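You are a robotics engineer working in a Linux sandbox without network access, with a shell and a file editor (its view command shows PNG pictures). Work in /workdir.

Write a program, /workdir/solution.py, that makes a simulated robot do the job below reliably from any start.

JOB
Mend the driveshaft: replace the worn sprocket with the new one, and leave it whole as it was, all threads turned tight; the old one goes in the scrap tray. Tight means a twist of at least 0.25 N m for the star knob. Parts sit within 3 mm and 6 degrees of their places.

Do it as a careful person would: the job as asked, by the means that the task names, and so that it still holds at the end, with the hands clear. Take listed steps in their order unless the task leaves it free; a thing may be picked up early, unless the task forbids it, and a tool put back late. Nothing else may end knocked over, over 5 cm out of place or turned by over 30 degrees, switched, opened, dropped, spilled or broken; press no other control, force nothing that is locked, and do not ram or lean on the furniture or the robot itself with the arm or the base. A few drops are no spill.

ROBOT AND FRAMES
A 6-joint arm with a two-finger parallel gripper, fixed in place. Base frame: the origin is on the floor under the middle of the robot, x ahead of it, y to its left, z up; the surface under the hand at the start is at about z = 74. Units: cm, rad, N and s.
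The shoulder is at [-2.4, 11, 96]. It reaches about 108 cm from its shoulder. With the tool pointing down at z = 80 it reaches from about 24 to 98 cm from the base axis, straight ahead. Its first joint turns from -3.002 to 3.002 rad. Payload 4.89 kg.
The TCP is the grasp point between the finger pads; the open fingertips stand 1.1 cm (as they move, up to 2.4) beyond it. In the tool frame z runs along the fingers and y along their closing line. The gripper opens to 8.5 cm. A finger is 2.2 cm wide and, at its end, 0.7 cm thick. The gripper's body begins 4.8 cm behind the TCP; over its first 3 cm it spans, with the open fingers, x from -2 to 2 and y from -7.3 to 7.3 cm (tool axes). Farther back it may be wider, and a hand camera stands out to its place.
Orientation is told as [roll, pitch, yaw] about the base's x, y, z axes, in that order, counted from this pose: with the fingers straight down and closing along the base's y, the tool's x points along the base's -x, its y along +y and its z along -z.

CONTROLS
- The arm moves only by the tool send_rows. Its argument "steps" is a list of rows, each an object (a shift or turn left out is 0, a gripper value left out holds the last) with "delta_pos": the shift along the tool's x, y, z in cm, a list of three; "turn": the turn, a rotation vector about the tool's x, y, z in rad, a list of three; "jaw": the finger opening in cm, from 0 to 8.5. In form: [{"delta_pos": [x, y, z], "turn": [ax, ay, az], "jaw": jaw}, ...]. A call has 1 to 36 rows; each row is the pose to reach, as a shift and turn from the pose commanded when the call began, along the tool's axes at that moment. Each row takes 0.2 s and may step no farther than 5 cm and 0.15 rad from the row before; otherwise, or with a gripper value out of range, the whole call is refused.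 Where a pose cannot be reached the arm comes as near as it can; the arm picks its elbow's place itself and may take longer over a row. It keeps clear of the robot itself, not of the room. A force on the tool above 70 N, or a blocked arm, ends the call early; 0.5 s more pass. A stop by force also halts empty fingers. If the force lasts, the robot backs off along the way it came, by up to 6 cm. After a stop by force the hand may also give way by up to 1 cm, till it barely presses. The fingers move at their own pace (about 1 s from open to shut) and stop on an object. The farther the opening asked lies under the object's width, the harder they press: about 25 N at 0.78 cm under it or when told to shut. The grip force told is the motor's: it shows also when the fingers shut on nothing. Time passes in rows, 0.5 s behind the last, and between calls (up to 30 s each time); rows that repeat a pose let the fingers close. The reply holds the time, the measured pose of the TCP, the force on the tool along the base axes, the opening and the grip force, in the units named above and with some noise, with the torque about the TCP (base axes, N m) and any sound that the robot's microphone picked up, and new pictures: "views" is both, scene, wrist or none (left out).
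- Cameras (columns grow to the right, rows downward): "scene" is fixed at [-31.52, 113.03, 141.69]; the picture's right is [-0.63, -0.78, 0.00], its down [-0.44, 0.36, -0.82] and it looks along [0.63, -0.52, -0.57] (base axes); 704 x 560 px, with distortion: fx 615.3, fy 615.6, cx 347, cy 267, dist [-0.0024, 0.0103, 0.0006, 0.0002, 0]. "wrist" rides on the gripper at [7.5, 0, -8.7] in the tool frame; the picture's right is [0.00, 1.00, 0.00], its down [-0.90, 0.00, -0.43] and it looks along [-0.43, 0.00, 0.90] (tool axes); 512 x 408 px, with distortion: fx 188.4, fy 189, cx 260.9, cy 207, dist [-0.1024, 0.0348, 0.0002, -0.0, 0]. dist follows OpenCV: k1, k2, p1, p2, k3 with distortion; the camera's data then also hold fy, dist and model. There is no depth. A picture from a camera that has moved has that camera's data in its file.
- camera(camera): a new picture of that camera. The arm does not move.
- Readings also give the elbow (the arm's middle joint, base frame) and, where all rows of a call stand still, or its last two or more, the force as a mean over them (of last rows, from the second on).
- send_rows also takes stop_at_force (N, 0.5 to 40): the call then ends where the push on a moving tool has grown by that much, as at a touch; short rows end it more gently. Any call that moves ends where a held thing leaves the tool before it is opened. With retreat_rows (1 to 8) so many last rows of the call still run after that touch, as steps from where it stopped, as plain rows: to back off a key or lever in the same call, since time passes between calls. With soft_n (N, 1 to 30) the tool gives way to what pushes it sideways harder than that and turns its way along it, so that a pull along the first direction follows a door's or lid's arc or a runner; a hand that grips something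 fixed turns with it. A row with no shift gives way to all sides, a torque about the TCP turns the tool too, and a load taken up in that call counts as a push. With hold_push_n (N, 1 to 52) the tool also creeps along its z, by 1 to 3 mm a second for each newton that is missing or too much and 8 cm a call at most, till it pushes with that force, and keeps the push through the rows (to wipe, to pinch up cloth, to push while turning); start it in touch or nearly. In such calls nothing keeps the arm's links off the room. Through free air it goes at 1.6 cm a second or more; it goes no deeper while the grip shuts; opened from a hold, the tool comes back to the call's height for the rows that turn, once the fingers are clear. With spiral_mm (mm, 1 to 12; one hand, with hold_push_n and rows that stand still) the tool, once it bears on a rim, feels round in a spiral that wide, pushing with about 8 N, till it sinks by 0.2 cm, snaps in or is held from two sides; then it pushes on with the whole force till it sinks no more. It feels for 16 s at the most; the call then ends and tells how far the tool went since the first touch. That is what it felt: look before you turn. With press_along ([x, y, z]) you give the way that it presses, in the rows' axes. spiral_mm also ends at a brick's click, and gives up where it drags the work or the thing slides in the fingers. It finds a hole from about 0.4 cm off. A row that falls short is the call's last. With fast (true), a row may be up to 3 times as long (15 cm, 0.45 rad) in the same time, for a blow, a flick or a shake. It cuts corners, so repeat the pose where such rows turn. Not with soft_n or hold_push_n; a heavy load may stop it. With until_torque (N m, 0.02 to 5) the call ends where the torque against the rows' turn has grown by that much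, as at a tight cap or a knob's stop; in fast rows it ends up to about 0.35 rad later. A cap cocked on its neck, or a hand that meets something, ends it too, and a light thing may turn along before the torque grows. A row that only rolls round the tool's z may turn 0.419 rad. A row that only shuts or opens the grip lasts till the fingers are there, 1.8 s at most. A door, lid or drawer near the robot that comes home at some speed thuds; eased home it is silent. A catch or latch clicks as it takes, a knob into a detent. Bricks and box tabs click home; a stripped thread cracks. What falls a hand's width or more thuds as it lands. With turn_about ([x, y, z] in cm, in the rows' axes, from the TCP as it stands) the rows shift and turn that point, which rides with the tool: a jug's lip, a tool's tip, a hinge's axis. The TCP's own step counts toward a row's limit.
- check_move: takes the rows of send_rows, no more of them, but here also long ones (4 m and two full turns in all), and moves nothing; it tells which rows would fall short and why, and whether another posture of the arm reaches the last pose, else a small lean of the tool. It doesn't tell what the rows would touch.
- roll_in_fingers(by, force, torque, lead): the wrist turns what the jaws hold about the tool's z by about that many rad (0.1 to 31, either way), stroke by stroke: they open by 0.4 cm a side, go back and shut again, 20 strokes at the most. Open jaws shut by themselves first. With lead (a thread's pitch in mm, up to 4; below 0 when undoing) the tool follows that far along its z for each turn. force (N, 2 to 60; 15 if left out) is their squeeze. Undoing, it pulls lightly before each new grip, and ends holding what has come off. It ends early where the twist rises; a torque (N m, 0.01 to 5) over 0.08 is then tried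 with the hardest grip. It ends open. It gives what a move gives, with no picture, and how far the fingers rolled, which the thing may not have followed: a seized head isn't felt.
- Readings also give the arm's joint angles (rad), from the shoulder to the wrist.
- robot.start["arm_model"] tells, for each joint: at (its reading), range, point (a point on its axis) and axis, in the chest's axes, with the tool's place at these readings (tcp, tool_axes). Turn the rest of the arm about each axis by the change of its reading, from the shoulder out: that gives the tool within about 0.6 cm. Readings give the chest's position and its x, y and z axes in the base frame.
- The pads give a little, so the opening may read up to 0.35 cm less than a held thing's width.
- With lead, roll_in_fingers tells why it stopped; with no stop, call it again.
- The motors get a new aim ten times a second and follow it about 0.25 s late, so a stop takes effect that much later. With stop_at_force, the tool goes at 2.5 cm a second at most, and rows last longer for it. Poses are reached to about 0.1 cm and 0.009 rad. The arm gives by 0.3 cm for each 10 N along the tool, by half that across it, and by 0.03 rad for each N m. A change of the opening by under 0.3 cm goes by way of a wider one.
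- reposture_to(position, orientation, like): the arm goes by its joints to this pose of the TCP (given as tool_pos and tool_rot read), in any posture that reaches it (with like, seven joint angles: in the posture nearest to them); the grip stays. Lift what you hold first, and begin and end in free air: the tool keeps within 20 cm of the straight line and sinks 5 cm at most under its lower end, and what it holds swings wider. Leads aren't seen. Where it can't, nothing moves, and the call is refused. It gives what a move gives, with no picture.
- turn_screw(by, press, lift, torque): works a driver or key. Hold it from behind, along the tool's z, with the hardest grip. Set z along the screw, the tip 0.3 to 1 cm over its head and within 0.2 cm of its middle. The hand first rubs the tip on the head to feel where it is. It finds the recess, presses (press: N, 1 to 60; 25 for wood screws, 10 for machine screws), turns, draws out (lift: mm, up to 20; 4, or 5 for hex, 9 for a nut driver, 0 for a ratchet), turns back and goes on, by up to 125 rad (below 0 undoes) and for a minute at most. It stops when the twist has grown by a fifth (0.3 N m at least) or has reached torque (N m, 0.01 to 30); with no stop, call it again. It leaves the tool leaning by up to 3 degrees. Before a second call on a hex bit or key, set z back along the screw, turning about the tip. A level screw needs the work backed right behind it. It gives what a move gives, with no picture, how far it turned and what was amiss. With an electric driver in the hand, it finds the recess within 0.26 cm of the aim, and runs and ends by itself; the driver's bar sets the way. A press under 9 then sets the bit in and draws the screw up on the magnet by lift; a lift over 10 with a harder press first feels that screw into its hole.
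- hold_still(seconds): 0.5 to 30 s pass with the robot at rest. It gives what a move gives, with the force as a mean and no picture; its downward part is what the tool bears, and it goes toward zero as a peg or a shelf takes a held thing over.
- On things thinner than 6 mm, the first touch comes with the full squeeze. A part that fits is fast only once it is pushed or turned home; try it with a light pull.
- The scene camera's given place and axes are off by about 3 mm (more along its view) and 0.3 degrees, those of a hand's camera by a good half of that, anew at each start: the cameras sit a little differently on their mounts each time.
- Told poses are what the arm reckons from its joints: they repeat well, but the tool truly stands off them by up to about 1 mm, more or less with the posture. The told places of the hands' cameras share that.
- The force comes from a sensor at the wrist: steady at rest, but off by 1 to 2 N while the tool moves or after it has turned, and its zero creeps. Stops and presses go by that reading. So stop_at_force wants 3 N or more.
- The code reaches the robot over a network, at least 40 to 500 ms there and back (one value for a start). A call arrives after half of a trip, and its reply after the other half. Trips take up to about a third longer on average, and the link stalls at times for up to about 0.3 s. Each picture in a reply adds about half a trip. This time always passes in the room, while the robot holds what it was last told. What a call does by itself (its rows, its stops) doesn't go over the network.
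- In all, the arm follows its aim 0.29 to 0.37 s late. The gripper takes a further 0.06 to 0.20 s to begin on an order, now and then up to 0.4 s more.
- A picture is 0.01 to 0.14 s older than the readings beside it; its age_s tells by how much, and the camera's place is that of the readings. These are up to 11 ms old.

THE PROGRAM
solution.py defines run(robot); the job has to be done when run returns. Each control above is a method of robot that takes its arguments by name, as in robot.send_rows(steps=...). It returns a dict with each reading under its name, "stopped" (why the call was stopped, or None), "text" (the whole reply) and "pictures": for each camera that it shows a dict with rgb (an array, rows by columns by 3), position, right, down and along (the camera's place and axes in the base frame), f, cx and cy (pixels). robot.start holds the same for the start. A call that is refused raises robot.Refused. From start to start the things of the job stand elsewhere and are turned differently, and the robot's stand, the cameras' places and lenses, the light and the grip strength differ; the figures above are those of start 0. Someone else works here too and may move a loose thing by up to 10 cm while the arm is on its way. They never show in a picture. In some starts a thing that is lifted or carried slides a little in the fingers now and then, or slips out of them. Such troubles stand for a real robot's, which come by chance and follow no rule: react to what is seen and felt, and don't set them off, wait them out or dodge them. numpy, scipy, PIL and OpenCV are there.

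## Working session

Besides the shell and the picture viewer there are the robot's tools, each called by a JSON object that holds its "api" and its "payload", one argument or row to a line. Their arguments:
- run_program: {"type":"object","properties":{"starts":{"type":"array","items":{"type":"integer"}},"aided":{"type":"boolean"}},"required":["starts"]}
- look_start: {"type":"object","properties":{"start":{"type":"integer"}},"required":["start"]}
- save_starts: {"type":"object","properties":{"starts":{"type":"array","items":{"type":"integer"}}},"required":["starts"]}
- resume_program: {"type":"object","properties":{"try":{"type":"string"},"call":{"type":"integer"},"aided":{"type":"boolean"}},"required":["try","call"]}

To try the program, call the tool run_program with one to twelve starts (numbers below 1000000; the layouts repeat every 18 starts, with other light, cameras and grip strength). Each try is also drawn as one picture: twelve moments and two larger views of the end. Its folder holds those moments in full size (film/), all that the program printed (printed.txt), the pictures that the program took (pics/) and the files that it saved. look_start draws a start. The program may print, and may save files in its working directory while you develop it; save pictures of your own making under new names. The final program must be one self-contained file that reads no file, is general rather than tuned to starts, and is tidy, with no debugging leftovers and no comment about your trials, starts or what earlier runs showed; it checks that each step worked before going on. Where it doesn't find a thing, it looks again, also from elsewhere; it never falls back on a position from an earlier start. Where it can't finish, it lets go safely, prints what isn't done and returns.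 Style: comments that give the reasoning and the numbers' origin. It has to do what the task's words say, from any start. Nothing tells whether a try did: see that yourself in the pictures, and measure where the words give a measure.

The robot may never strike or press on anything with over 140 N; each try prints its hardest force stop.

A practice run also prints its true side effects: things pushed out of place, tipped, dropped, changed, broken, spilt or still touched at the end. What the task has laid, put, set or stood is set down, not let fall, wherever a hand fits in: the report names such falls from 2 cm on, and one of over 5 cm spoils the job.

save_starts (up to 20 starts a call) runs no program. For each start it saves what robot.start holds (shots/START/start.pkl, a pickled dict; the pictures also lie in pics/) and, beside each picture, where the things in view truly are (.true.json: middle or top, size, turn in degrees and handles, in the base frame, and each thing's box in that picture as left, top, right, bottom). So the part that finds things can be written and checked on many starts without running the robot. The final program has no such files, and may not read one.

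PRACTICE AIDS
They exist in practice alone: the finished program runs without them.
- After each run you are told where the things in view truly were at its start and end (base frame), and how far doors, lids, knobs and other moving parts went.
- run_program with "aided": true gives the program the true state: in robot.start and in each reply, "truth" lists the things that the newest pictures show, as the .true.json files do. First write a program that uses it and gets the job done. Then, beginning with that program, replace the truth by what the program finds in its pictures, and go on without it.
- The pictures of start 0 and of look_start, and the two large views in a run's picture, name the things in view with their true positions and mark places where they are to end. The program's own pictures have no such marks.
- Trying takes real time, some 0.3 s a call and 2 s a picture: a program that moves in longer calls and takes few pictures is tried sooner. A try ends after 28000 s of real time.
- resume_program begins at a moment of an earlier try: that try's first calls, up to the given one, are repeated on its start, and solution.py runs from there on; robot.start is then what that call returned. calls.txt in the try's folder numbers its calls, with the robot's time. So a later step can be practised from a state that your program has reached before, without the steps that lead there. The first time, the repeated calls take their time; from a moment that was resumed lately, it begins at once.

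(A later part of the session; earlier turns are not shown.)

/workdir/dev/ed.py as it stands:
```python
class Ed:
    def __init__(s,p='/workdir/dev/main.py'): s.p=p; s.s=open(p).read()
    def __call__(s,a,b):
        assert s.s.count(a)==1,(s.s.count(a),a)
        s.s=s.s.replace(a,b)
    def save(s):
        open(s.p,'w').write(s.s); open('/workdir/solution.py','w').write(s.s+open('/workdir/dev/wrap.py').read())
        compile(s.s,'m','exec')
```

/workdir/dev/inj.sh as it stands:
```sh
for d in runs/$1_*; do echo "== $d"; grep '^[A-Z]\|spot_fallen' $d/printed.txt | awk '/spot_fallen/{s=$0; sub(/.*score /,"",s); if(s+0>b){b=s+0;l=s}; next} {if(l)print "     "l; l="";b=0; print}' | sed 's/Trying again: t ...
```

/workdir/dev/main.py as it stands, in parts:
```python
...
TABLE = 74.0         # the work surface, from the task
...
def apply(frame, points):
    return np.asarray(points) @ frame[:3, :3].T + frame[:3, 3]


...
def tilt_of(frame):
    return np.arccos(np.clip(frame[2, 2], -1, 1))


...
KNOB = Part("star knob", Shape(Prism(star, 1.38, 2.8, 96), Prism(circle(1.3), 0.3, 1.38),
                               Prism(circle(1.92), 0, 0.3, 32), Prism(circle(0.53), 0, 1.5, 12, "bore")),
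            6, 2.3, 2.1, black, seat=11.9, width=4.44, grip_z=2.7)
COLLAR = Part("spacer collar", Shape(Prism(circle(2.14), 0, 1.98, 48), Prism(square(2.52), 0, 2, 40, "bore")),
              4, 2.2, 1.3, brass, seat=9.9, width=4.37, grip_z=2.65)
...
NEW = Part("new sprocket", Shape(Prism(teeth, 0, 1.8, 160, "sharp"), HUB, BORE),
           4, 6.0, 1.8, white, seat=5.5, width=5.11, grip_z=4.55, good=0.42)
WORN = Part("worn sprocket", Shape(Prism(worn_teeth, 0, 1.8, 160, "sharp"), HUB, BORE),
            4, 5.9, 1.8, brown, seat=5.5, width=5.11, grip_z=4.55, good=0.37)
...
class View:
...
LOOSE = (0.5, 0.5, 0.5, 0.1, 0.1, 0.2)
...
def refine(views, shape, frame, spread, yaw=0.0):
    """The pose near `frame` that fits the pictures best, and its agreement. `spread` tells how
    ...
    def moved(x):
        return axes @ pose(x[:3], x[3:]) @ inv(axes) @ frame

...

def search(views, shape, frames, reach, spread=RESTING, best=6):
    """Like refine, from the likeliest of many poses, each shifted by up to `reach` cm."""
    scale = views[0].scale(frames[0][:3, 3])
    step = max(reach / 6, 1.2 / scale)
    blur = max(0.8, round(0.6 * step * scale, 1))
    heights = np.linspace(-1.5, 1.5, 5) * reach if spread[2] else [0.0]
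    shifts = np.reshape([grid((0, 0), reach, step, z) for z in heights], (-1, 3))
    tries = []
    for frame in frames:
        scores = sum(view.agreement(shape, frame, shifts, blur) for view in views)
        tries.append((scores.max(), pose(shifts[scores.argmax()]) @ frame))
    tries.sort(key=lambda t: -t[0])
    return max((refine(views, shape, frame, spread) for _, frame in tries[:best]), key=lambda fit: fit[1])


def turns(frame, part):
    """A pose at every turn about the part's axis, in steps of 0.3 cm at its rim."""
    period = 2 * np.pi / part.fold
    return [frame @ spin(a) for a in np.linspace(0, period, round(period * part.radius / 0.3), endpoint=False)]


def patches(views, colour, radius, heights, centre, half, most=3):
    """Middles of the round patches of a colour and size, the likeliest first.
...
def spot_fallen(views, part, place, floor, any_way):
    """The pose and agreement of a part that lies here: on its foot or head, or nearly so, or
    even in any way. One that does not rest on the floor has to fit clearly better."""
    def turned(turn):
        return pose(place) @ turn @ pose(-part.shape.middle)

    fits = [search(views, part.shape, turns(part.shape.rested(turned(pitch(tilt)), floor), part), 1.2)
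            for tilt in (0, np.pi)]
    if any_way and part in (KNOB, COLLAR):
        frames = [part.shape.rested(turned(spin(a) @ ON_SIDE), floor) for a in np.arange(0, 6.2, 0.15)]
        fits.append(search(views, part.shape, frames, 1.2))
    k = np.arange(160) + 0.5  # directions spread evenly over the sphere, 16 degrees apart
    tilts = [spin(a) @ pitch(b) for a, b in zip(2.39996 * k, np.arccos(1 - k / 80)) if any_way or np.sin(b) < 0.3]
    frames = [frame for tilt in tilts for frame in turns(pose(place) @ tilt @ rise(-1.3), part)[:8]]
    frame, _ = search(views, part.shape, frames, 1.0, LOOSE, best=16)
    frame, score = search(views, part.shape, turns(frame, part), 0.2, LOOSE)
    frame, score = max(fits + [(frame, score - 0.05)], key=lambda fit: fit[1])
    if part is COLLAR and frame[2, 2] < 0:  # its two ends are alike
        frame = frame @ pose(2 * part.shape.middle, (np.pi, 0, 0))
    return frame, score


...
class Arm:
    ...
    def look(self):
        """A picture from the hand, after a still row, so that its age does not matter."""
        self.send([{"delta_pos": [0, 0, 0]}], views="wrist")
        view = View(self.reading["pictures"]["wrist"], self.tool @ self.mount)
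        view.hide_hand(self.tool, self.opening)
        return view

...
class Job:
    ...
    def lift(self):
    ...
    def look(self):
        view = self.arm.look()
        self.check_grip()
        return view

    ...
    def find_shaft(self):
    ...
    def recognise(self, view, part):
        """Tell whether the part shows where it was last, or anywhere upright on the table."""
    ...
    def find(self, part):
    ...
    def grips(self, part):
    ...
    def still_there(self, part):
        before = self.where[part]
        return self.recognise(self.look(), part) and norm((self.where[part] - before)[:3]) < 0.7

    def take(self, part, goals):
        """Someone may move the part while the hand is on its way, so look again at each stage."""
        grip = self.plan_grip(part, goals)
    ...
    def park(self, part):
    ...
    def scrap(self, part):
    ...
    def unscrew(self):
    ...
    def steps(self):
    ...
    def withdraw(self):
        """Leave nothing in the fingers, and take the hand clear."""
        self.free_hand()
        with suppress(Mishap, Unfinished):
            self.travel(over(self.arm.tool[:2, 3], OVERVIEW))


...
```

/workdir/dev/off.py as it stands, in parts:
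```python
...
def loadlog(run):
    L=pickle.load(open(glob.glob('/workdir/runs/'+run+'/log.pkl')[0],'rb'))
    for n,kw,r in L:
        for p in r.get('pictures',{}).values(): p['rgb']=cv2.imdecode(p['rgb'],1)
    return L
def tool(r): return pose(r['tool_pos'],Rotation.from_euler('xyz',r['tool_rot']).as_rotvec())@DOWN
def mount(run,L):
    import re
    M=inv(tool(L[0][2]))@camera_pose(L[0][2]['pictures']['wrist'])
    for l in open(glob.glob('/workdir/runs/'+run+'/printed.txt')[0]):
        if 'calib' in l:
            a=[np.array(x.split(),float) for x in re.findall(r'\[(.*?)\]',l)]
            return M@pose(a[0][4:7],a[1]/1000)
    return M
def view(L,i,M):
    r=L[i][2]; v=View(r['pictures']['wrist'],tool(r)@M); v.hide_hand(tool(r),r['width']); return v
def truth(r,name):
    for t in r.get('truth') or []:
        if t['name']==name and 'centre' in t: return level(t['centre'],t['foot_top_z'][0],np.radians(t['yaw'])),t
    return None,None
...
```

```bash
cd /workdir && cat dev/main.py dev/wrap.py > solution.py; sh dev/inj.sh 022
```

```text
== runs/022_start200
INJECT spacer collar
     0.88 [ 1.54 50.34 76.14] y-17.9 t90.0 | true [2.5, 50.1, 76.2] foot 73.2 y72.0 t90
     0.94 [41.61 38.93 74.  ] y69.4 t0.0 | true [41.6, 39.0, 75.0] foot 74.0 y69.0 t180
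INJECT worn sprocket
     0.71 [29.81 39.01 73.99] y-136.8 t3.7 | true [29.7, 39.1, 75.4] foot 74.0 y101.0 t0
The star knob is tight with 0.47 N m.
The drive shaft is mended.
== runs/022_start202
INJECT spacer collar
     0.93 [49.06 56.32 74.  ] y63.0 t0.0 | true [49.1, 56.4, 75.0] foot 74.0 y-117.0 t180
INJECT worn sprocket
     0.75 [37.82 51.12 74.23] y-158.7 t7.3 | true [37.6, 51.3, 75.4] foot 74.0 y79.0 t0
INJECT worn sprocket
     0.71 [14.38 66.38 74.  ] y52.1 t0.0 | true [14.4, 66.4, 76.2] foot 74.0 y-128.0 t0
INJECT worn sprocket
     0.57 [58.7 53.3 74. ] y68.8 t0.0 | true [58.5, 53.6, 76.7] foot 73.8 y-113.0 t5
      9 worn sprocket is not where it was seen.
Stopped: the worn sprocket could not be brought to its place. Not done: put the worn sprocket in the scrap tray; fit the new sprocket; fit the spacer 
== runs/022_start203
INJECT spacer collar
     0.94 [16.22 55.91 75.92] y-40.6 t176.2 | true [16.3, 55.9, 75.0] foot 74.0 y-41.0 t0
     0.52 [39.27 67.46 79.5 ] y44.1 t0.0 | true [39.3, 67.5, 81.7] foot 79.5 y-46.0 t0
INJECT worn sprocket
     0.73 [27.52 53.61 73.68] y27.7 t6.9 | true [27.9, 53.3, 75.4] foot 74.0 y89.0 t0
Stopped: the worn sprocket was not found. Not done: put the worn sprocket in the scrap tray; fit the new sprocket; fit the spacer collar; screw the st
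== runs/022_start205
INJECT spacer collar
     0.93 [21.25 65.88 76.14] y86.5 t90.0 | true [21.2, 66.9, 76.2] foot 73.2 y-3.0 t90
     0.94 [20.59 60.68 74.  ] y25.4 t0.0 | true [20.6, 60.7, 75.0] foot 74.0 y26.0 t180
INJECT worn sprocket
     0.73 [49.8  35.18 74.  ] y12.9 t0.0 | true [49.8, 35.2, 76.2] foot 74.0 y13.0 t0
     0.95 [28.37 49.19 74.  ] y93.8 t0.0 | true [28.4, 49.2, 75.0] foot 74.0 y4.0 t180
The star knob is tight with 0.45 N m.
The drive shaft is mended.
== runs/022_start208
INJECT spacer collar
     0.93 [31.47 65.78 74.  ] y42.8 t0.0 | true [31.5, 65.8, 75.0] foot 74.0 y133.0 t0
INJECT worn sprocket
     0.76 [29.66 96.79 79.02] y-106.9 t179.1 | true [29.7, 96.9, 76.6] foot 74.4 y-107.0 t180
The star knob is tight with 0.47 N m.
The drive shaft is mended.
== runs/022_start220
INJECT spacer collar
     0.43 [20.9  93.72 74.56] y37.7 t8.1 | true [31.3, -62.2, 1.0] foot 0.0 y-129.0 t0
Stopped: the spacer collar was not found. Not done: take the spacer collar off; put the worn sprocket in the scrap tray; fit the new sprocket; fit the
== runs/022_start221
INJECT spacer collar
     0.42 [ 7.65 93.69 75.6 ] y159.7 t40.9 | true [456.0, -487.5, 2.2] foot -0.9 y131.0 t90
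Stopped: the spacer collar was not found. Not done: take the spacer collar off; put the worn sprocket in the scrap tray; fit the new sprocket; fit the
== runs/022_start226
INJECT spacer collar
     0.94 [37.35 67.41 74.  ] y67.0 t0.0 | true [37.2, 67.4, 75.0] foot 74.0 y-23.0 t180
INJECT worn sprocket
     0.77 [29.7  96.9  78.83] y-175.9 t178.9 | true [29.5, 97.0, 76.6] foot 74.4 y4.0 t180
The star knob is tight with 0.45 N m.
The drive shaft is mended.
```

```bash
cd /workdir && n=$(grep -n "worn sprocket is not where" runs/022_start202/printed.txt | head -1 | cut -d: -f1); sed -n "$((n-14)),$((n+32))p" runs/022_start202/printed.txt | grep -v look_round | cut -c1-185
```

```text
    search worn sprocket examine>locate>spot_fallen>search score 0.57 [58.7 53.3 74. ] y68.8 t0.0 | true [58.5, 53.6, 76.7] foot 73.8 y-113.0 t5
    search worn sprocket examine>locate>spot_fallen>search score 0.24 [58.73 53.23 78.4 ] y-28.6 t180.0 | true [58.5, 53.6, 76.7] foot 73.8 y-113.0 t5
    search worn sprocket examine>locate>spot_fallen>search score 0.39 [57.48 52.27 74.82] y57.5 t22.2 | true [58.5, 53.6, 76.7] foot 73.8 y-113.0 t5
    search worn sprocket examine>locate>spot_fallen>search score 0.40 [57.44 52.57 74.68] y59.1 t20.1 | true [58.5, 53.6, 76.7] foot 73.8 y-113.0 t5
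#238 take>take>travel t627 [53.21, 63.44, 96.02] [0.002, -0.002, 0.831] F [-0.5, -1.3, -0.1] Tz -0.03 w 8.52 0.1  
#239 take>take>travel t629 [57.12, 51.99, 93.0] [-0.002, -0.347, 0.675] F [-0.9, -0.7, -0.2] Tz 0.02 w 8.47 0.1  
#240 take>take>jaw t631 [57.13, 52.01, 93.01] [-0.004, -0.347, 0.675] F [-1.0, -0.8, -0.1] Tz 0.01 w 7.27 0.0  
#241 take>take t633 [57.15, 52.09, 82.92] [0.004, -0.351, 0.672] F [-1.0, -1.0, 0.1] Tz 0.04 w 7.27 0.0  
#242 take>still_there>look>look t634 [57.15, 52.09, 82.95] [0.004, -0.351, 0.672] F [-1.0, -1.0, -0.2] Tz 0.04 w 7.27 0.0  
    fit worn sprocket take>still_there>recognise>refine score 0.18 [58.58 53.33 74.  ] y68.6 t0.0 | true [58.5, 53.6, 76.7] foot 73.8 y-113.0 t5
    search worn sprocket still_there>recognise>spot>search score 0.34 [58.97 53.4  74.  ] y64.2 t0.0 | true [58.5, 53.6, 76.7] foot 73.8 y-113.0 t5
#243 take>take t636 [57.15, 52.09, 82.94] [0.004, -0.351, 0.672] F [-0.9, -0.6, 0.0] Tz 0.03 w 7.27 0.1  
Trying again: the worn sprocket is not where it was seen.
#244 find>travel>lift t638 [57.16, 52.11, 93.04] [0.004, -0.351, 0.672] F [-0.8, -1.2, -0.5] Tz 0.05 w 7.32 0.0  
#245 find>travel t640 [58.73, 53.29, 92.98] [0.0, 0.0, 0.742] F [-1.3, -1.2, 0.2] Tz -0.01 w 7.32 0.1  
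#246 find>look>look t641 [58.74, 53.3, 92.98] [0.0, 0.0, 0.742] F [-0.7, -1.1, -0.1] Tz -0.01 w 7.32 0.1  
    fit worn sprocket find>recognise>refine score 0.57 [58.74 53.45 74.  ] y68.1 t0.0 | true [58.5, 53.6, 76.7] foot 73.8 y-113.0 t5
#247 take>take>travel t645 [57.18, 52.26, 93.02] [-0.002, -0.349, 0.663] F [-1.1, -0.3, -0.8] Tz 0.0 w 7.27 0.1  
#248 take>take>jaw t646 [57.19, 52.27, 93.03] [0.0, -0.347, 0.663] F [-0.8, -0.9, -0.5] Tz 0.04 w 7.32 0.1  
#249 take>take t649 [57.22, 52.25, 82.92] [0.0, -0.347, 0.663] F [-0.4, -0.9, -0.6] Tz 0.05 w 7.27 0.0  
#250 take>still_there>look>look t650 [57.22, 52.23, 82.94] [0.0, -0.347, 0.663] F [-0.6, -1.0, -0.3] Tz 0.05 w 7.27 0.0  
    fit worn sprocket take>still_there>recognise>refine score 0.34 [58.95 53.41 74.  ] y64.9 t0.0 | true [58.5, 53.6, 76.7] foot 73.8 y-113.0 t5
    search worn sprocket still_there>recognise>spot>search score 0.34 [58.97 53.41 74.  ] y64.5 t0.0 | true [58.5, 53.6, 76.7] foot 73.8 y-113.0 t5
#251 take>take t652 [57.22, 52.23, 82.93] [0.0, -0.347, 0.663] F [-0.4, -0.8, -0.7] Tz 0.04 w 7.27 0.0  
Trying again: the worn sprocket is not where it was seen.
#252 find>travel>lift t654 [57.2, 52.22, 93.04] [0.0, -0.347, 0.663] F [-1.1, -0.7, -0.4] Tz 0.01 w 7.32 0.1  
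#253 find>travel t656 [58.67, 53.39, 93.01] [0.0, -0.005, 0.737] F [-1.5, -1.0, -0.1] Tz -0.01 w 7.32 0.1  
#254 find>look>look t657 [58.69, 53.39, 93.02] [0.0, -0.007, 0.736] F [-1.1, -0.6, -0.5] Tz -0.02 w 7.32 0.1  
    fit worn sprocket find>recognise>refine score 0.58 [58.76 53.48 74.  ] y67.6 t0.0 | true [58.5, 53.6, 76.7] foot 73.8 y-113.0 t5
#255 take>take>travel t660 [57.24, 52.32, 92.96] [-0.003, -0.347, 0.661] F [-0.8, -0.9, -0.4] Tz 0.02 w 7.32 0.1  
#256 take>take>jaw t662 [57.24, 52.32, 92.94] [-0.003, -0.347, 0.661] F [-0.6, -0.9, -0.7] Tz 0.02 w 7.32 0.1  
#257 take>take t664 [57.15, 52.29, 82.96] [-0.003, -0.347, 0.661] F [-1.0, -1.1, -0.1] Tz 0.04 w 7.32 0.0  
#258 take>still_there>look>look t665 [57.14, 52.3, 82.99] [-0.003, -0.347, 0.661] F [-0.7, -1.2, -0.4] Tz 0.06 w 7.27 0.1  
    fit worn sprocket take>still_there>recognise>refine score 0.34 [58.93 53.4  74.  ] y64.7 t0.0 | true [58.5, 53.6, 76.7] foot 73.8 y-113.0 t5
    search worn sprocket still_there>recognise>spot>search score 0.34 [58.94 53.4  74.  ] y64.8 t0.0 | true [58.5, 53.6, 76.7] foot 73.8 y-113.0 t5
#259 take>take t667 [57.14, 52.3, 82.99] [-0.003, -0.347, 0.661] F [-0.7, -1.4, 0.0] Tz 0.07 w 7.27 0.1  
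Trying again: the worn sprocket is not where it was seen.
#260 find>travel>lift t669 [57.15, 52.23, 93.04] [-0.003, -0.347, 0.661] F [-0.9, -0.8, -0.5] Tz 0.01 w 7.32 0.1  
#261 find>travel t671 [58.82, 53.48, 92.9] [0.0, 0.0, 0.735] F [-1.1, -1.2, -0.1] Tz -0.01 w 7.27 0.2  
#262 find>look>look t672 [58.82, 53.49, 92.89] [0.0, 0.0, 0.735] F [-1.2, -1.3, -0.1] Tz -0.01 w 7.27 0.0  
    fit worn sprocket find>recognise>refine score 0.58 [58.73 53.48 74.  ] y67.6 t0.0 | true [58.5, 53.6, 76.7] foot 73.8 y-113.0 t5
#263 take>take>travel t675 [57.09, 52.32, 93.06] [0.005, -0.349, 0.654] F [-0.5, -1.1, -0.9] Tz 0.05 w 7.27 0.1  
#264 take>take>jaw t677 [57.1, 52.32, 93.06] [0.005, -0.349, 0.654] F [-0.4, -0.8, -0.7] Tz 0.05 w 7.27 0.0  
#265 take>take t679 [57.16, 52.22, 82.96] [0.0, -0.351, 0.656] F [-0.3, -0.9, 0.3] Tz 0.05 w 7.27 0.1  
#266 take>still_there>look>look t680 [57.17, 52.23, 82.99] [0.0, -0.353, 0.656] F [-0.3, -0.6, 0.0] Tz 0.04 w 7.27 0.0  
```

```bash
cd /workdir && cat > /tmp/e.py <<'EOF'
import sys; sys.path.insert(0,'dev')
from ed import Ed
rep=Ed()
rep('''    frame, _ = search(views, part.shape, frames, 1.0, LOOSE, best=16)
    frame, score = search(views, part.shape, turns(frame, part), 0.2, LOOSE)
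    frame, score = max(fits + [(frame, score - 0.05)], key=lambda fit: fit[1])
''','''    frame, _ = best_fit(fits + [search(views, part.shape, frames, 1.0, LOOSE, best=16)])
    frame, score = search(views, part.shape, turns(frame, part), 0.2, LOOSE)
    frame, score = best_fit(fits + [(frame, score - 0.05)])
''')
rep('''    return max((refine(views, shape, frame, spread) for _, frame in tries[:best]), key=lambda fit: fit[1])
''','''    return best_fit(refine(views, shape, frame, spread) for _, frame in tries[:best])
''')
rep('''def search(views''','''def best_fit(fits):
    return max(fits, key=lambda fit: fit[1])


def search(views''')
rep('''        before = self.where[part]
        return self.recognise(self.look(), part) and norm((self.where[part] - before)[:3]) < 0.7
''','''        before = self.where[part]
        if not self.recognise(self.look(), part):
            self.fallen.add(part)
        return part not in self.fallen and norm((self.where[part] - before)[:3]) < 0.7
''')
rep.save()
EOF
python /tmp/e.py; cat > /tmp/q.py <<'EOF'
import sys,re,glob; sys.path.insert(0,'/workdir/dev')
from off import *
from multiprocessing import Pool
names={p.name:p for p in (KNOB,COLLAR,NEW,WORN)}
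def one(d):
    run=d.split('/')[-1]; L=loadlog(run); M=mount(run,L); out=[]
    idx=[int(m) for m in re.findall(r'#(\d+) examine>look_round>look>look',open(d+'/printed.txt').read())]
    done=set()
    for k in range(0,len(idx)-2,3):
        vs=[view(L,i,M) for i in idx[k:k+3]]; r=L[idx[k+1]][2]; xy=np.array(r['tool_pos'][:2])
        for name,p in names.items():
            f,t=truth(r,name)
            if t is None or norm(np.array(t['centre'][:2])-xy)>10 or (name,tuple(t['centre'])) in done or not 1<t['tilt']<178: continue
            done.add((name,tuple(t['centre'])))
            ps=[q for q in patches(vs,p.colour,p.radius,TABLE+np.arange(1.,16),xy,12,most=4) if norm(q-t['centre'])<4]
            if not ps: out.append(f"{run} {name} no patch {t['centre']} t{t['tilt']}"); continue
            g,s=spot_fallen(vs,p,ps[0],74,True)
            out.append(f"{run} {name} err {norm(apply(g,p.shape.middle)-t['centre']):.2f} tilt {np.degrees(tilt_of(g)):.0f}/{t['tilt']} s {s:.2f}")
    return out
with Pool(2) as P:
    for o in P.map(one,sorted(glob.glob('/workdir/runs/022_*')+glob.glob('/workdir/runs/019_*'))):
        for l in o: print(l)
EOF
OMP_NUM_THREADS=1 python /tmp/q.py
```

```text
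019_start1 worn sprocket err 0.07 tilt 33/33 s 0.64
019_start1 new sprocket err 0.10 tilt 180/177 s 0.89
019_start3 worn sprocket err 0.03 tilt 8/9 s 0.62
019_start3 worn sprocket err 0.06 tilt 27/27 s 0.66
019_start3 new sprocket err 0.10 tilt 3/3 s 0.79
019_start8 worn sprocket err 0.25 tilt 180/176 s 0.67
022_start200 spacer collar err 0.08 tilt 90/90 s 0.88
022_start205 spacer collar err 0.13 tilt 90/90 s 0.85
022_start205 spacer collar err 0.08 tilt 90/90 s 0.92
022_start208 worn sprocket err 0.16 tilt 180/177 s 0.69
```

```bash
cd /workdir && sed -i 's/-xy)>10/-xy)>14/; s#sorted(glob.glob(.*))):#glob.glob("/workdir/runs/022_start202")):#' /tmp/q.py && OMP_NUM_THREADS=1 python /tmp/q.py
```

```text
022_start202 worn sprocket err 0.13 tilt 12/13 s 0.67
022_start202 worn sprocket err 0.16 tilt 5/5 s 0.70
```

```bash
cd /workdir && cat > /tmp/e.py <<'EOF'
import sys; sys.path.insert(0,'dev')
from ed import Ed
rep=Ed()
rep('''    job.withdraw()
''','''    with suppress(robot.Refused):
        job.withdraw()
''')
rep('''class Job:
    def __init__''','''class Job:
    """The steps of the repair, and what is known of the parts' places as it goes on."""

    def __init__''')
rep('''class Part:
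    name: str''','''class Part:
    """How a thing looks and how it is held."""
    name: str''')
rep('''    def steps(self):
''','''    def steps(self):
        """The leaflet's steps backwards and then forwards again, each with its name."""
''')
rep('''    def lift(self):
''','''    def lift(self):
        """Straight up to a clear height; near the shaft, a load is raised by feel."""
''')
rep('''    def find_shaft(self):
''','''    def find_shaft(self):
        """Look from the room, then with the hand along an arc; give the wide views that showed it."""
''')
rep('''    def find(self, part):
''','''    def find(self, part):
        """Look where the part was last, then ever farther round."""
''')
rep('''    def grips(self, part):
''','''    def grips(self, part):
        """All the tool poses, in the part's frame, in which the pads would hold it."""
''')
rep('''    def park(self, part):
''','''    def park(self, part):
        """Stand the held part on the table, after a look that the place is still free."""
''')
rep('''    def scrap(self, part):
''','''    def scrap(self, part):
        """Lay the held part in the tray, following the tray if that has been moved."""
''')
rep('''    def unscrew(self):
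''','''    def unscrew(self):
        """Turn the knob off in strokes, and end holding it."""
''')
rep.save()
EOF
python /tmp/e.py; awk '{print length}' dev/main.py | sort -n | tail -2; wc -l dev/main.py; grep -n -i "trial\|start [0-9]\|earlier\|debug\|open(" dev/main.py; cp dev/main.py solution.py; python -c "import solution"
```

```text
116
118
1310 dev/main.py
```

{"api": "run_program", "payload": {
  "starts": [300,301,302,303,304,305,306,307,308,309,310,311]
}}

```text
start 300: the program ran to its end; ended at 624 s after 374 calls; force stops 0; side effects: none; picture: runs/023_start300/film.png
truly, at the start (base frame, cm): new sprocket middle [64.8, 35.7, 76.2], turned 107.0 degrees; spacer collar middle [46.3, 53.4, 84.9], turned -45.0 degrees; star knob middle [46.3, 53.4, 87.3], turned -45.0 degrees; worn sprocket middle [46.3, 53.4, 81.7], turned -45.0 degrees; scrap tray top [25.5, 79.2, 74.4], turned -45.0 degrees; scrap tray middle [25.5, 79.2, 75.5], turned -45.0 degrees
truly, at the end (base frame, cm): new sprocket middle [46.3, 53.4, 81.7], turned 135.0 degrees; spacer collar middle [46.4, 53.4, 84.9], turned -45.0 degrees; star knob middle [46.3, 53.4, 87.3], turned 90.0 degrees; worn sprocket middle [25.5, 79.2, 76.6], turned -30.0 degrees; scrap tray top [25.5, 79.2, 74.4], turned -45.0 degrees; scrap tray middle [25.5, 79.2, 75.5], turned -45.0 degrees; leaflet middle [59.0, 88.8, 87.3], turned -42.0 degrees
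Trying again: the spacer collar is not where it was seen.
The star knob is tight with 0.50 N m.
The drive shaft is mended.

start 301: the program ran to its end; ended at 614 s after 337 calls; force stops 0; side effects: none; picture: runs/023_start301/film.png
truly, at the start (base frame, cm): new sprocket middle [64.4, 40.6, 76.2], turned 99.0 degrees; spacer collar middle [53.4, 60.5, 84.9], turned -45.0 degrees; star knob middle [53.4, 60.5, 87.3], turned -45.0 degrees; worn sprocket middle [53.4, 60.5, 81.7], turned -45.0 degrees; scrap tray top [32.5, 86.3, 74.4], turned -45.0 degrees
truly, at the end (base frame, cm): new sprocket middle [53.4, 60.4, 81.7], turned 135.0 degrees; spacer collar middle [53.4, 60.5, 84.9], turned -45.0 degrees; star knob middle [53.4, 60.5, 87.3], turned 91.0 degrees; worn sprocket middle [32.5, 86.3, 76.6], turned -30.0 degrees; scrap tray top [32.5, 86.3, 74.4], turned -45.0 degrees; scrap tray middle [32.5, 86.3, 75.5], turned -45.0 degrees
The star knob is tight with 0.49 N m.
The drive shaft is mended.

start 302: the program ran to its end; ended at 719 s after 351 calls; force stops 0; side effects: none; picture: runs/023_start302/film.png
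truly, at the start (base frame, cm): new sprocket middle [66.9, 53.7, 76.2], turned 143.0 degrees; spacer collar middle [46.3, 60.5, 84.9], turned -45.0 degrees; star knob middle [46.3, 60.5, 87.3], turned -45.0 degrees; worn sprocket middle [46.3, 60.5, 81.7], turned -45.0 degrees; scrap tray top [25.5, 86.3, 74.4], turned -45.0 degrees
truly, at the end (base frame, cm): new sprocket middle [46.3, 60.5, 81.7], turned 135.0 degrees; spacer collar middle [46.3, 60.5, 84.9], turned -45.0 degrees; star knob middle [46.3, 60.5, 87.3], turned 95.0 degrees; worn sprocket middle [25.4, 86.2, 76.6], turned -15.0 degrees; scrap tray top [25.5, 86.3, 74.4], turned -45.0 degrees; scrap tray middle [25.5, 86.3, 75.5], turned -45.0 degrees; leaflet middle [59.4, 97.0, 87.3], turned -46.0 degrees
The star knob is tight with 0.51 N m.
The drive shaft is mended.

start 303: the program ran to its end; ended at 573 s after 329 calls; force stops 0; side effects: none; picture: runs/023_start303/film.png
truly, at the start (base frame, cm): new sprocket middle [36.9, 38.4, 76.2], turned 68.0 degrees; spacer collar middle [39.3, 60.4, 84.9], turned -45.0 degrees; star knob middle [39.3, 60.4, 87.3], turned -45.0 degrees; worn sprocket middle [39.3, 60.4, 81.7], turned -45.0 degrees; scrap tray top [18.4, 86.3, 74.4], turned -45.0 degrees
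truly, at the end (base frame, cm): new sprocket middle [39.3, 60.5, 81.7], turned 45.0 degrees; spacer collar middle [39.3, 60.5, 84.9], turned -46.0 degrees; star knob middle [39.3, 60.4, 87.3], turned 102.0 degrees; worn sprocket middle [18.4, 86.3, 76.6], turned -16.0 degrees; scrap tray top [18.4, 86.3, 74.4], turned -45.0 degrees; scrap tray middle [18.4, 86.3, 75.5], turned -45.0 degrees
The star knob is tight with 0.41 N m.
The drive shaft is mended.

start 304: the program ran to its end; ended at 698 s after 397 calls; force stops 0; side effects: none; picture: runs/023_start304/film.png
truly, at the start (base frame, cm): new sprocket middle [58.8, 38.1, 76.2], turned 54.0 degrees; spacer collar middle [53.4, 60.4, 84.9], turned -45.0 degrees; star knob middle [53.4, 60.4, 87.3], turned -45.0 degrees; worn sprocket middle [53.4, 60.4, 81.7], turned -45.0 degrees; scrap tray top [32.5, 86.3, 74.4], turned -45.0 degrees
truly, at the end (base frame, cm): new sprocket middle [53.4, 60.5, 81.7], turned 45.0 degrees; spacer collar middle [53.4, 60.4, 84.9], turned -45.0 degrees; star knob middle [53.4, 60.4, 87.3], turned 90.0 degrees; worn sprocket middle [32.5, 86.3, 76.6], turned -30.0 degrees; scrap tray top [32.5, 86.3, 74.4], turned -45.0 degrees; scrap tray middle [32.5, 86.3, 75.5], turned -45.0 degrees
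The star knob is tight with 0.45 N m.
The drive shaft is mended.

start 305: the program ran to its end; ended at 734 s after 345 calls; force stops 0; side effects: none; picture: runs/023_start305/film.png
truly, at the start (base frame, cm): new sprocket middle [58.7, 42.1, 76.2], turned -147.0 degrees; spacer collar middle [46.3, 60.4, 84.9], turned -45.0 degrees; star knob middle [46.3, 60.4, 87.3], turned -45.0 degrees; worn sprocket middle [46.3, 60.4, 81.7], turned -45.0 degrees; scrap tray top [25.5, 86.3, 74.4], turned -45.0 degrees
truly, at the end (base frame, cm): new sprocket middle [46.3, 60.5, 81.7], turned -135.0 degrees; spacer collar middle [46.3, 60.5, 84.9], turned -45.0 degrees; star knob middle [46.3, 60.4, 87.3], turned 96.0 degrees; worn sprocket middle [26.0, 85.8, 76.6], turned -15.0 degrees; scrap tray top [25.5, 86.3, 74.4], turned -45.0 degrees; scrap tray middle [25.5, 86.3, 75.5], turned -45.0 degrees
The star knob is tight with 0.44 N m.
The drive shaft is mended.

start 306: the program ran to its end; ended at 646 s after 350 calls; force stops 0; side effects: none; picture: runs/023_start306/film.png
truly, at the start (base frame, cm): new sprocket middle [36.5, 43.2, 76.2], turned 131.0 degrees; spacer collar middle [39.2, 60.5, 84.9], turned -45.0 degrees; star knob middle [39.2, 60.5, 87.3], turned -45.0 degrees; worn sprocket middle [39.2, 60.5, 81.7], turned -45.0 degrees; scrap tray top [18.4, 86.3, 74.4], turned -45.0 degrees
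truly, at the end (base frame, cm): new sprocket middle [39.3, 60.5, 81.7], turned 135.0 degrees; spacer collar middle [39.3, 60.4, 84.9], turned -45.0 degrees; star knob middle [39.2, 60.5, 87.3], turned 100.0 degrees; worn sprocket middle [18.4, 86.4, 76.6], turned -15.0 degrees; scrap tray top [18.4, 86.3, 74.4], turned -45.0 degrees; scrap tray middle [18.4, 86.3, 75.5], turned -45.0 degrees
The star knob is tight with 0.50 N m.
The drive shaft is mended.

start 307: the program ran to its end; ended at 658 s after 364 calls; force stops 0; side effects: none; picture: runs/023_start307/film.png
truly, at the start (base frame, cm): new sprocket middle [48.8, 39.1, 76.2], turned 102.0 degrees; spacer collar middle [35.7, 56.9, 84.9], turned -45.0 degrees; star knob middle [35.7, 56.9, 87.3], turned -45.0 degrees; worn sprocket middle [35.7, 56.9, 81.7], turned -45.0 degrees; scrap tray top [14.9, 82.7, 74.4], turned -45.0 degrees
truly, at the end (base frame, cm): new sprocket middle [35.7, 56.9, 81.7], turned 135.0 degrees; spacer collar middle [35.8, 56.9, 84.9], turned -45.0 degrees; star knob middle [35.7, 56.9, 87.3], turned 102.0 degrees; worn sprocket middle [14.9, 82.7, 76.6], turned -15.0 degrees; scrap tray top [14.9, 82.7, 74.4], turned -45.0 degrees; scrap tray middle [14.9, 82.7, 75.5], turned -45.0 degrees; leaflet middle [43.2, 90.4, 87.3], turned -47.0 degrees
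The star knob is tight with 0.42 N m.
The drive shaft is mended.

start 308: the program ran to its end; ended at 898 s after 419 calls; force stops 0; side effects: none; picture: runs/023_start308/film.png
truly, at the start (base frame, cm): new sprocket middle [59.8, 43.9, 76.2], turned -143.0 degrees; spacer collar middle [39.2, 60.5, 84.9], turned -45.0 degrees; star knob middle [39.2, 60.5, 87.3], turned -45.0 degrees; worn sprocket middle [39.2, 60.5, 81.7], turned -45.0 degrees; scrap tray top [18.4, 86.3, 74.4], turned -45.0 degrees
truly, at the end (base frame, cm): new sprocket middle [39.3, 60.5, 81.7], turned -135.0 degrees; spacer collar middle [39.2, 60.5, 84.9], turned -46.0 degrees; star knob middle [39.2, 60.5, 87.3], turned 100.0 degrees; worn sprocket middle [18.4, 86.3, 76.6], turned -15.0 degrees; scrap tray top [18.4, 86.3, 74.4], turned -45.0 degrees; scrap tray middle [18.4, 86.3, 75.5], turned -45.0 degrees; leaflet middle [52.1, 94.4, 87.3], turned -41.0 degrees
Trying again: the new sprocket slipped out of the fingers.
The star knob is tight with 0.47 N m.
The drive shaft is mended.

start 309: the program ran to its end; ended at 708 s after 376 calls; force stops 0; side effects: none; picture: runs/023_start309/film.png
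truly, at the start (base frame, cm): new sprocket middle [70.8, 37.2, 76.2], turned -14.0 degrees; spacer collar middle [46.3, 53.4, 84.9], turned -45.0 degrees; star knob middle [46.3, 53.4, 87.3], turned -45.0 degrees; worn sprocket middle [46.3, 53.4, 81.7], turned -45.0 degrees; scrap tray top [25.5, 79.2, 74.4], turned -45.0 degrees
truly, at the end (base frame, cm): new sprocket middle [46.3, 53.4, 81.7], turned 45.0 degrees; spacer collar middle [46.4, 53.4, 84.9], turned -45.0 degrees; star knob middle [46.3, 53.4, 87.3], turned 87.0 degrees; worn sprocket middle [25.9, 78.8, 76.6], turned -30.0 degrees; scrap tray top [25.5, 79.2, 74.4], turned -45.0 degrees; scrap tray middle [25.5, 79.2, 75.5], turned -45.0 degrees; leaflet middle [55.3, 89.4, 87.3], turned -36.0 degrees
The star knob is tight with 0.52 N m.
The drive shaft is mended.

start 310: the program ran to its end; ended at 758 s after 385 calls; force stops 0; side effects: none; picture: runs/023_start310/film.png
truly, at the start (base frame, cm): new sprocket middle [70.8, 54.5, 76.2], turned -113.0 degrees; spacer collar middle [53.4, 67.5, 84.9], turned -45.0 degrees; star knob middle [53.4, 67.5, 87.3], turned -45.0 degrees; worn sprocket middle [53.4, 67.5, 81.7], turned -45.0 degrees; scrap tray top [32.5, 93.3, 74.4], turned -45.0 degrees
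truly, at the end (base frame, cm): new sprocket middle [53.4, 67.5, 81.7], turned -135.0 degrees; spacer collar middle [53.4, 67.5, 84.9], turned -45.0 degrees; star knob middle [53.4, 67.5, 87.3], turned 94.0 degrees; worn sprocket middle [33.0, 92.9, 76.6], turned -18.0 degrees; scrap tray top [32.5, 93.3, 74.4], turned -45.0 degrees; scrap tray middle [32.5, 93.3, 75.5], turned -45.0 degrees
The star knob is tight with 0.44 N m.
The drive shaft is mended.

start 311: the program ran to its end; ended at 697 s after 389 calls; force stops 0; side effects: none; picture: runs/023_start311/film.png
truly, at the start (base frame, cm): new sprocket middle [60.7, 65.3, 76.2], turned 22.0 degrees; spacer collar middle [39.2, 67.5, 84.9], turned -45.0 degrees; star knob middle [39.2, 67.5, 87.3], turned -45.0 degrees; worn sprocket middle [39.2, 67.5, 81.7], turned -45.0 degrees; scrap tray top [18.4, 93.3, 74.4], turned -45.0 degrees
truly, at the end (base frame, cm): new sprocket middle [39.2, 67.6, 81.7], turned -45.0 degrees; spacer collar middle [39.2, 67.5, 84.9], turned -45.0 degrees; star knob middle [39.2, 67.5, 87.3], turned 108.0 degrees; worn sprocket middle [18.2, 93.1, 76.6], turned -30.0 degrees; scrap tray top [18.4, 93.3, 74.4], turned -45.0 degrees; scrap tray middle [18.4, 93.3, 75.5], turned -45.0 degrees; leaflet middle [44.3, 98.7, 87.3], turned -44.0 degrees
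The star knob is tight with 0.51 N m.
The drive shaft is mended.
```

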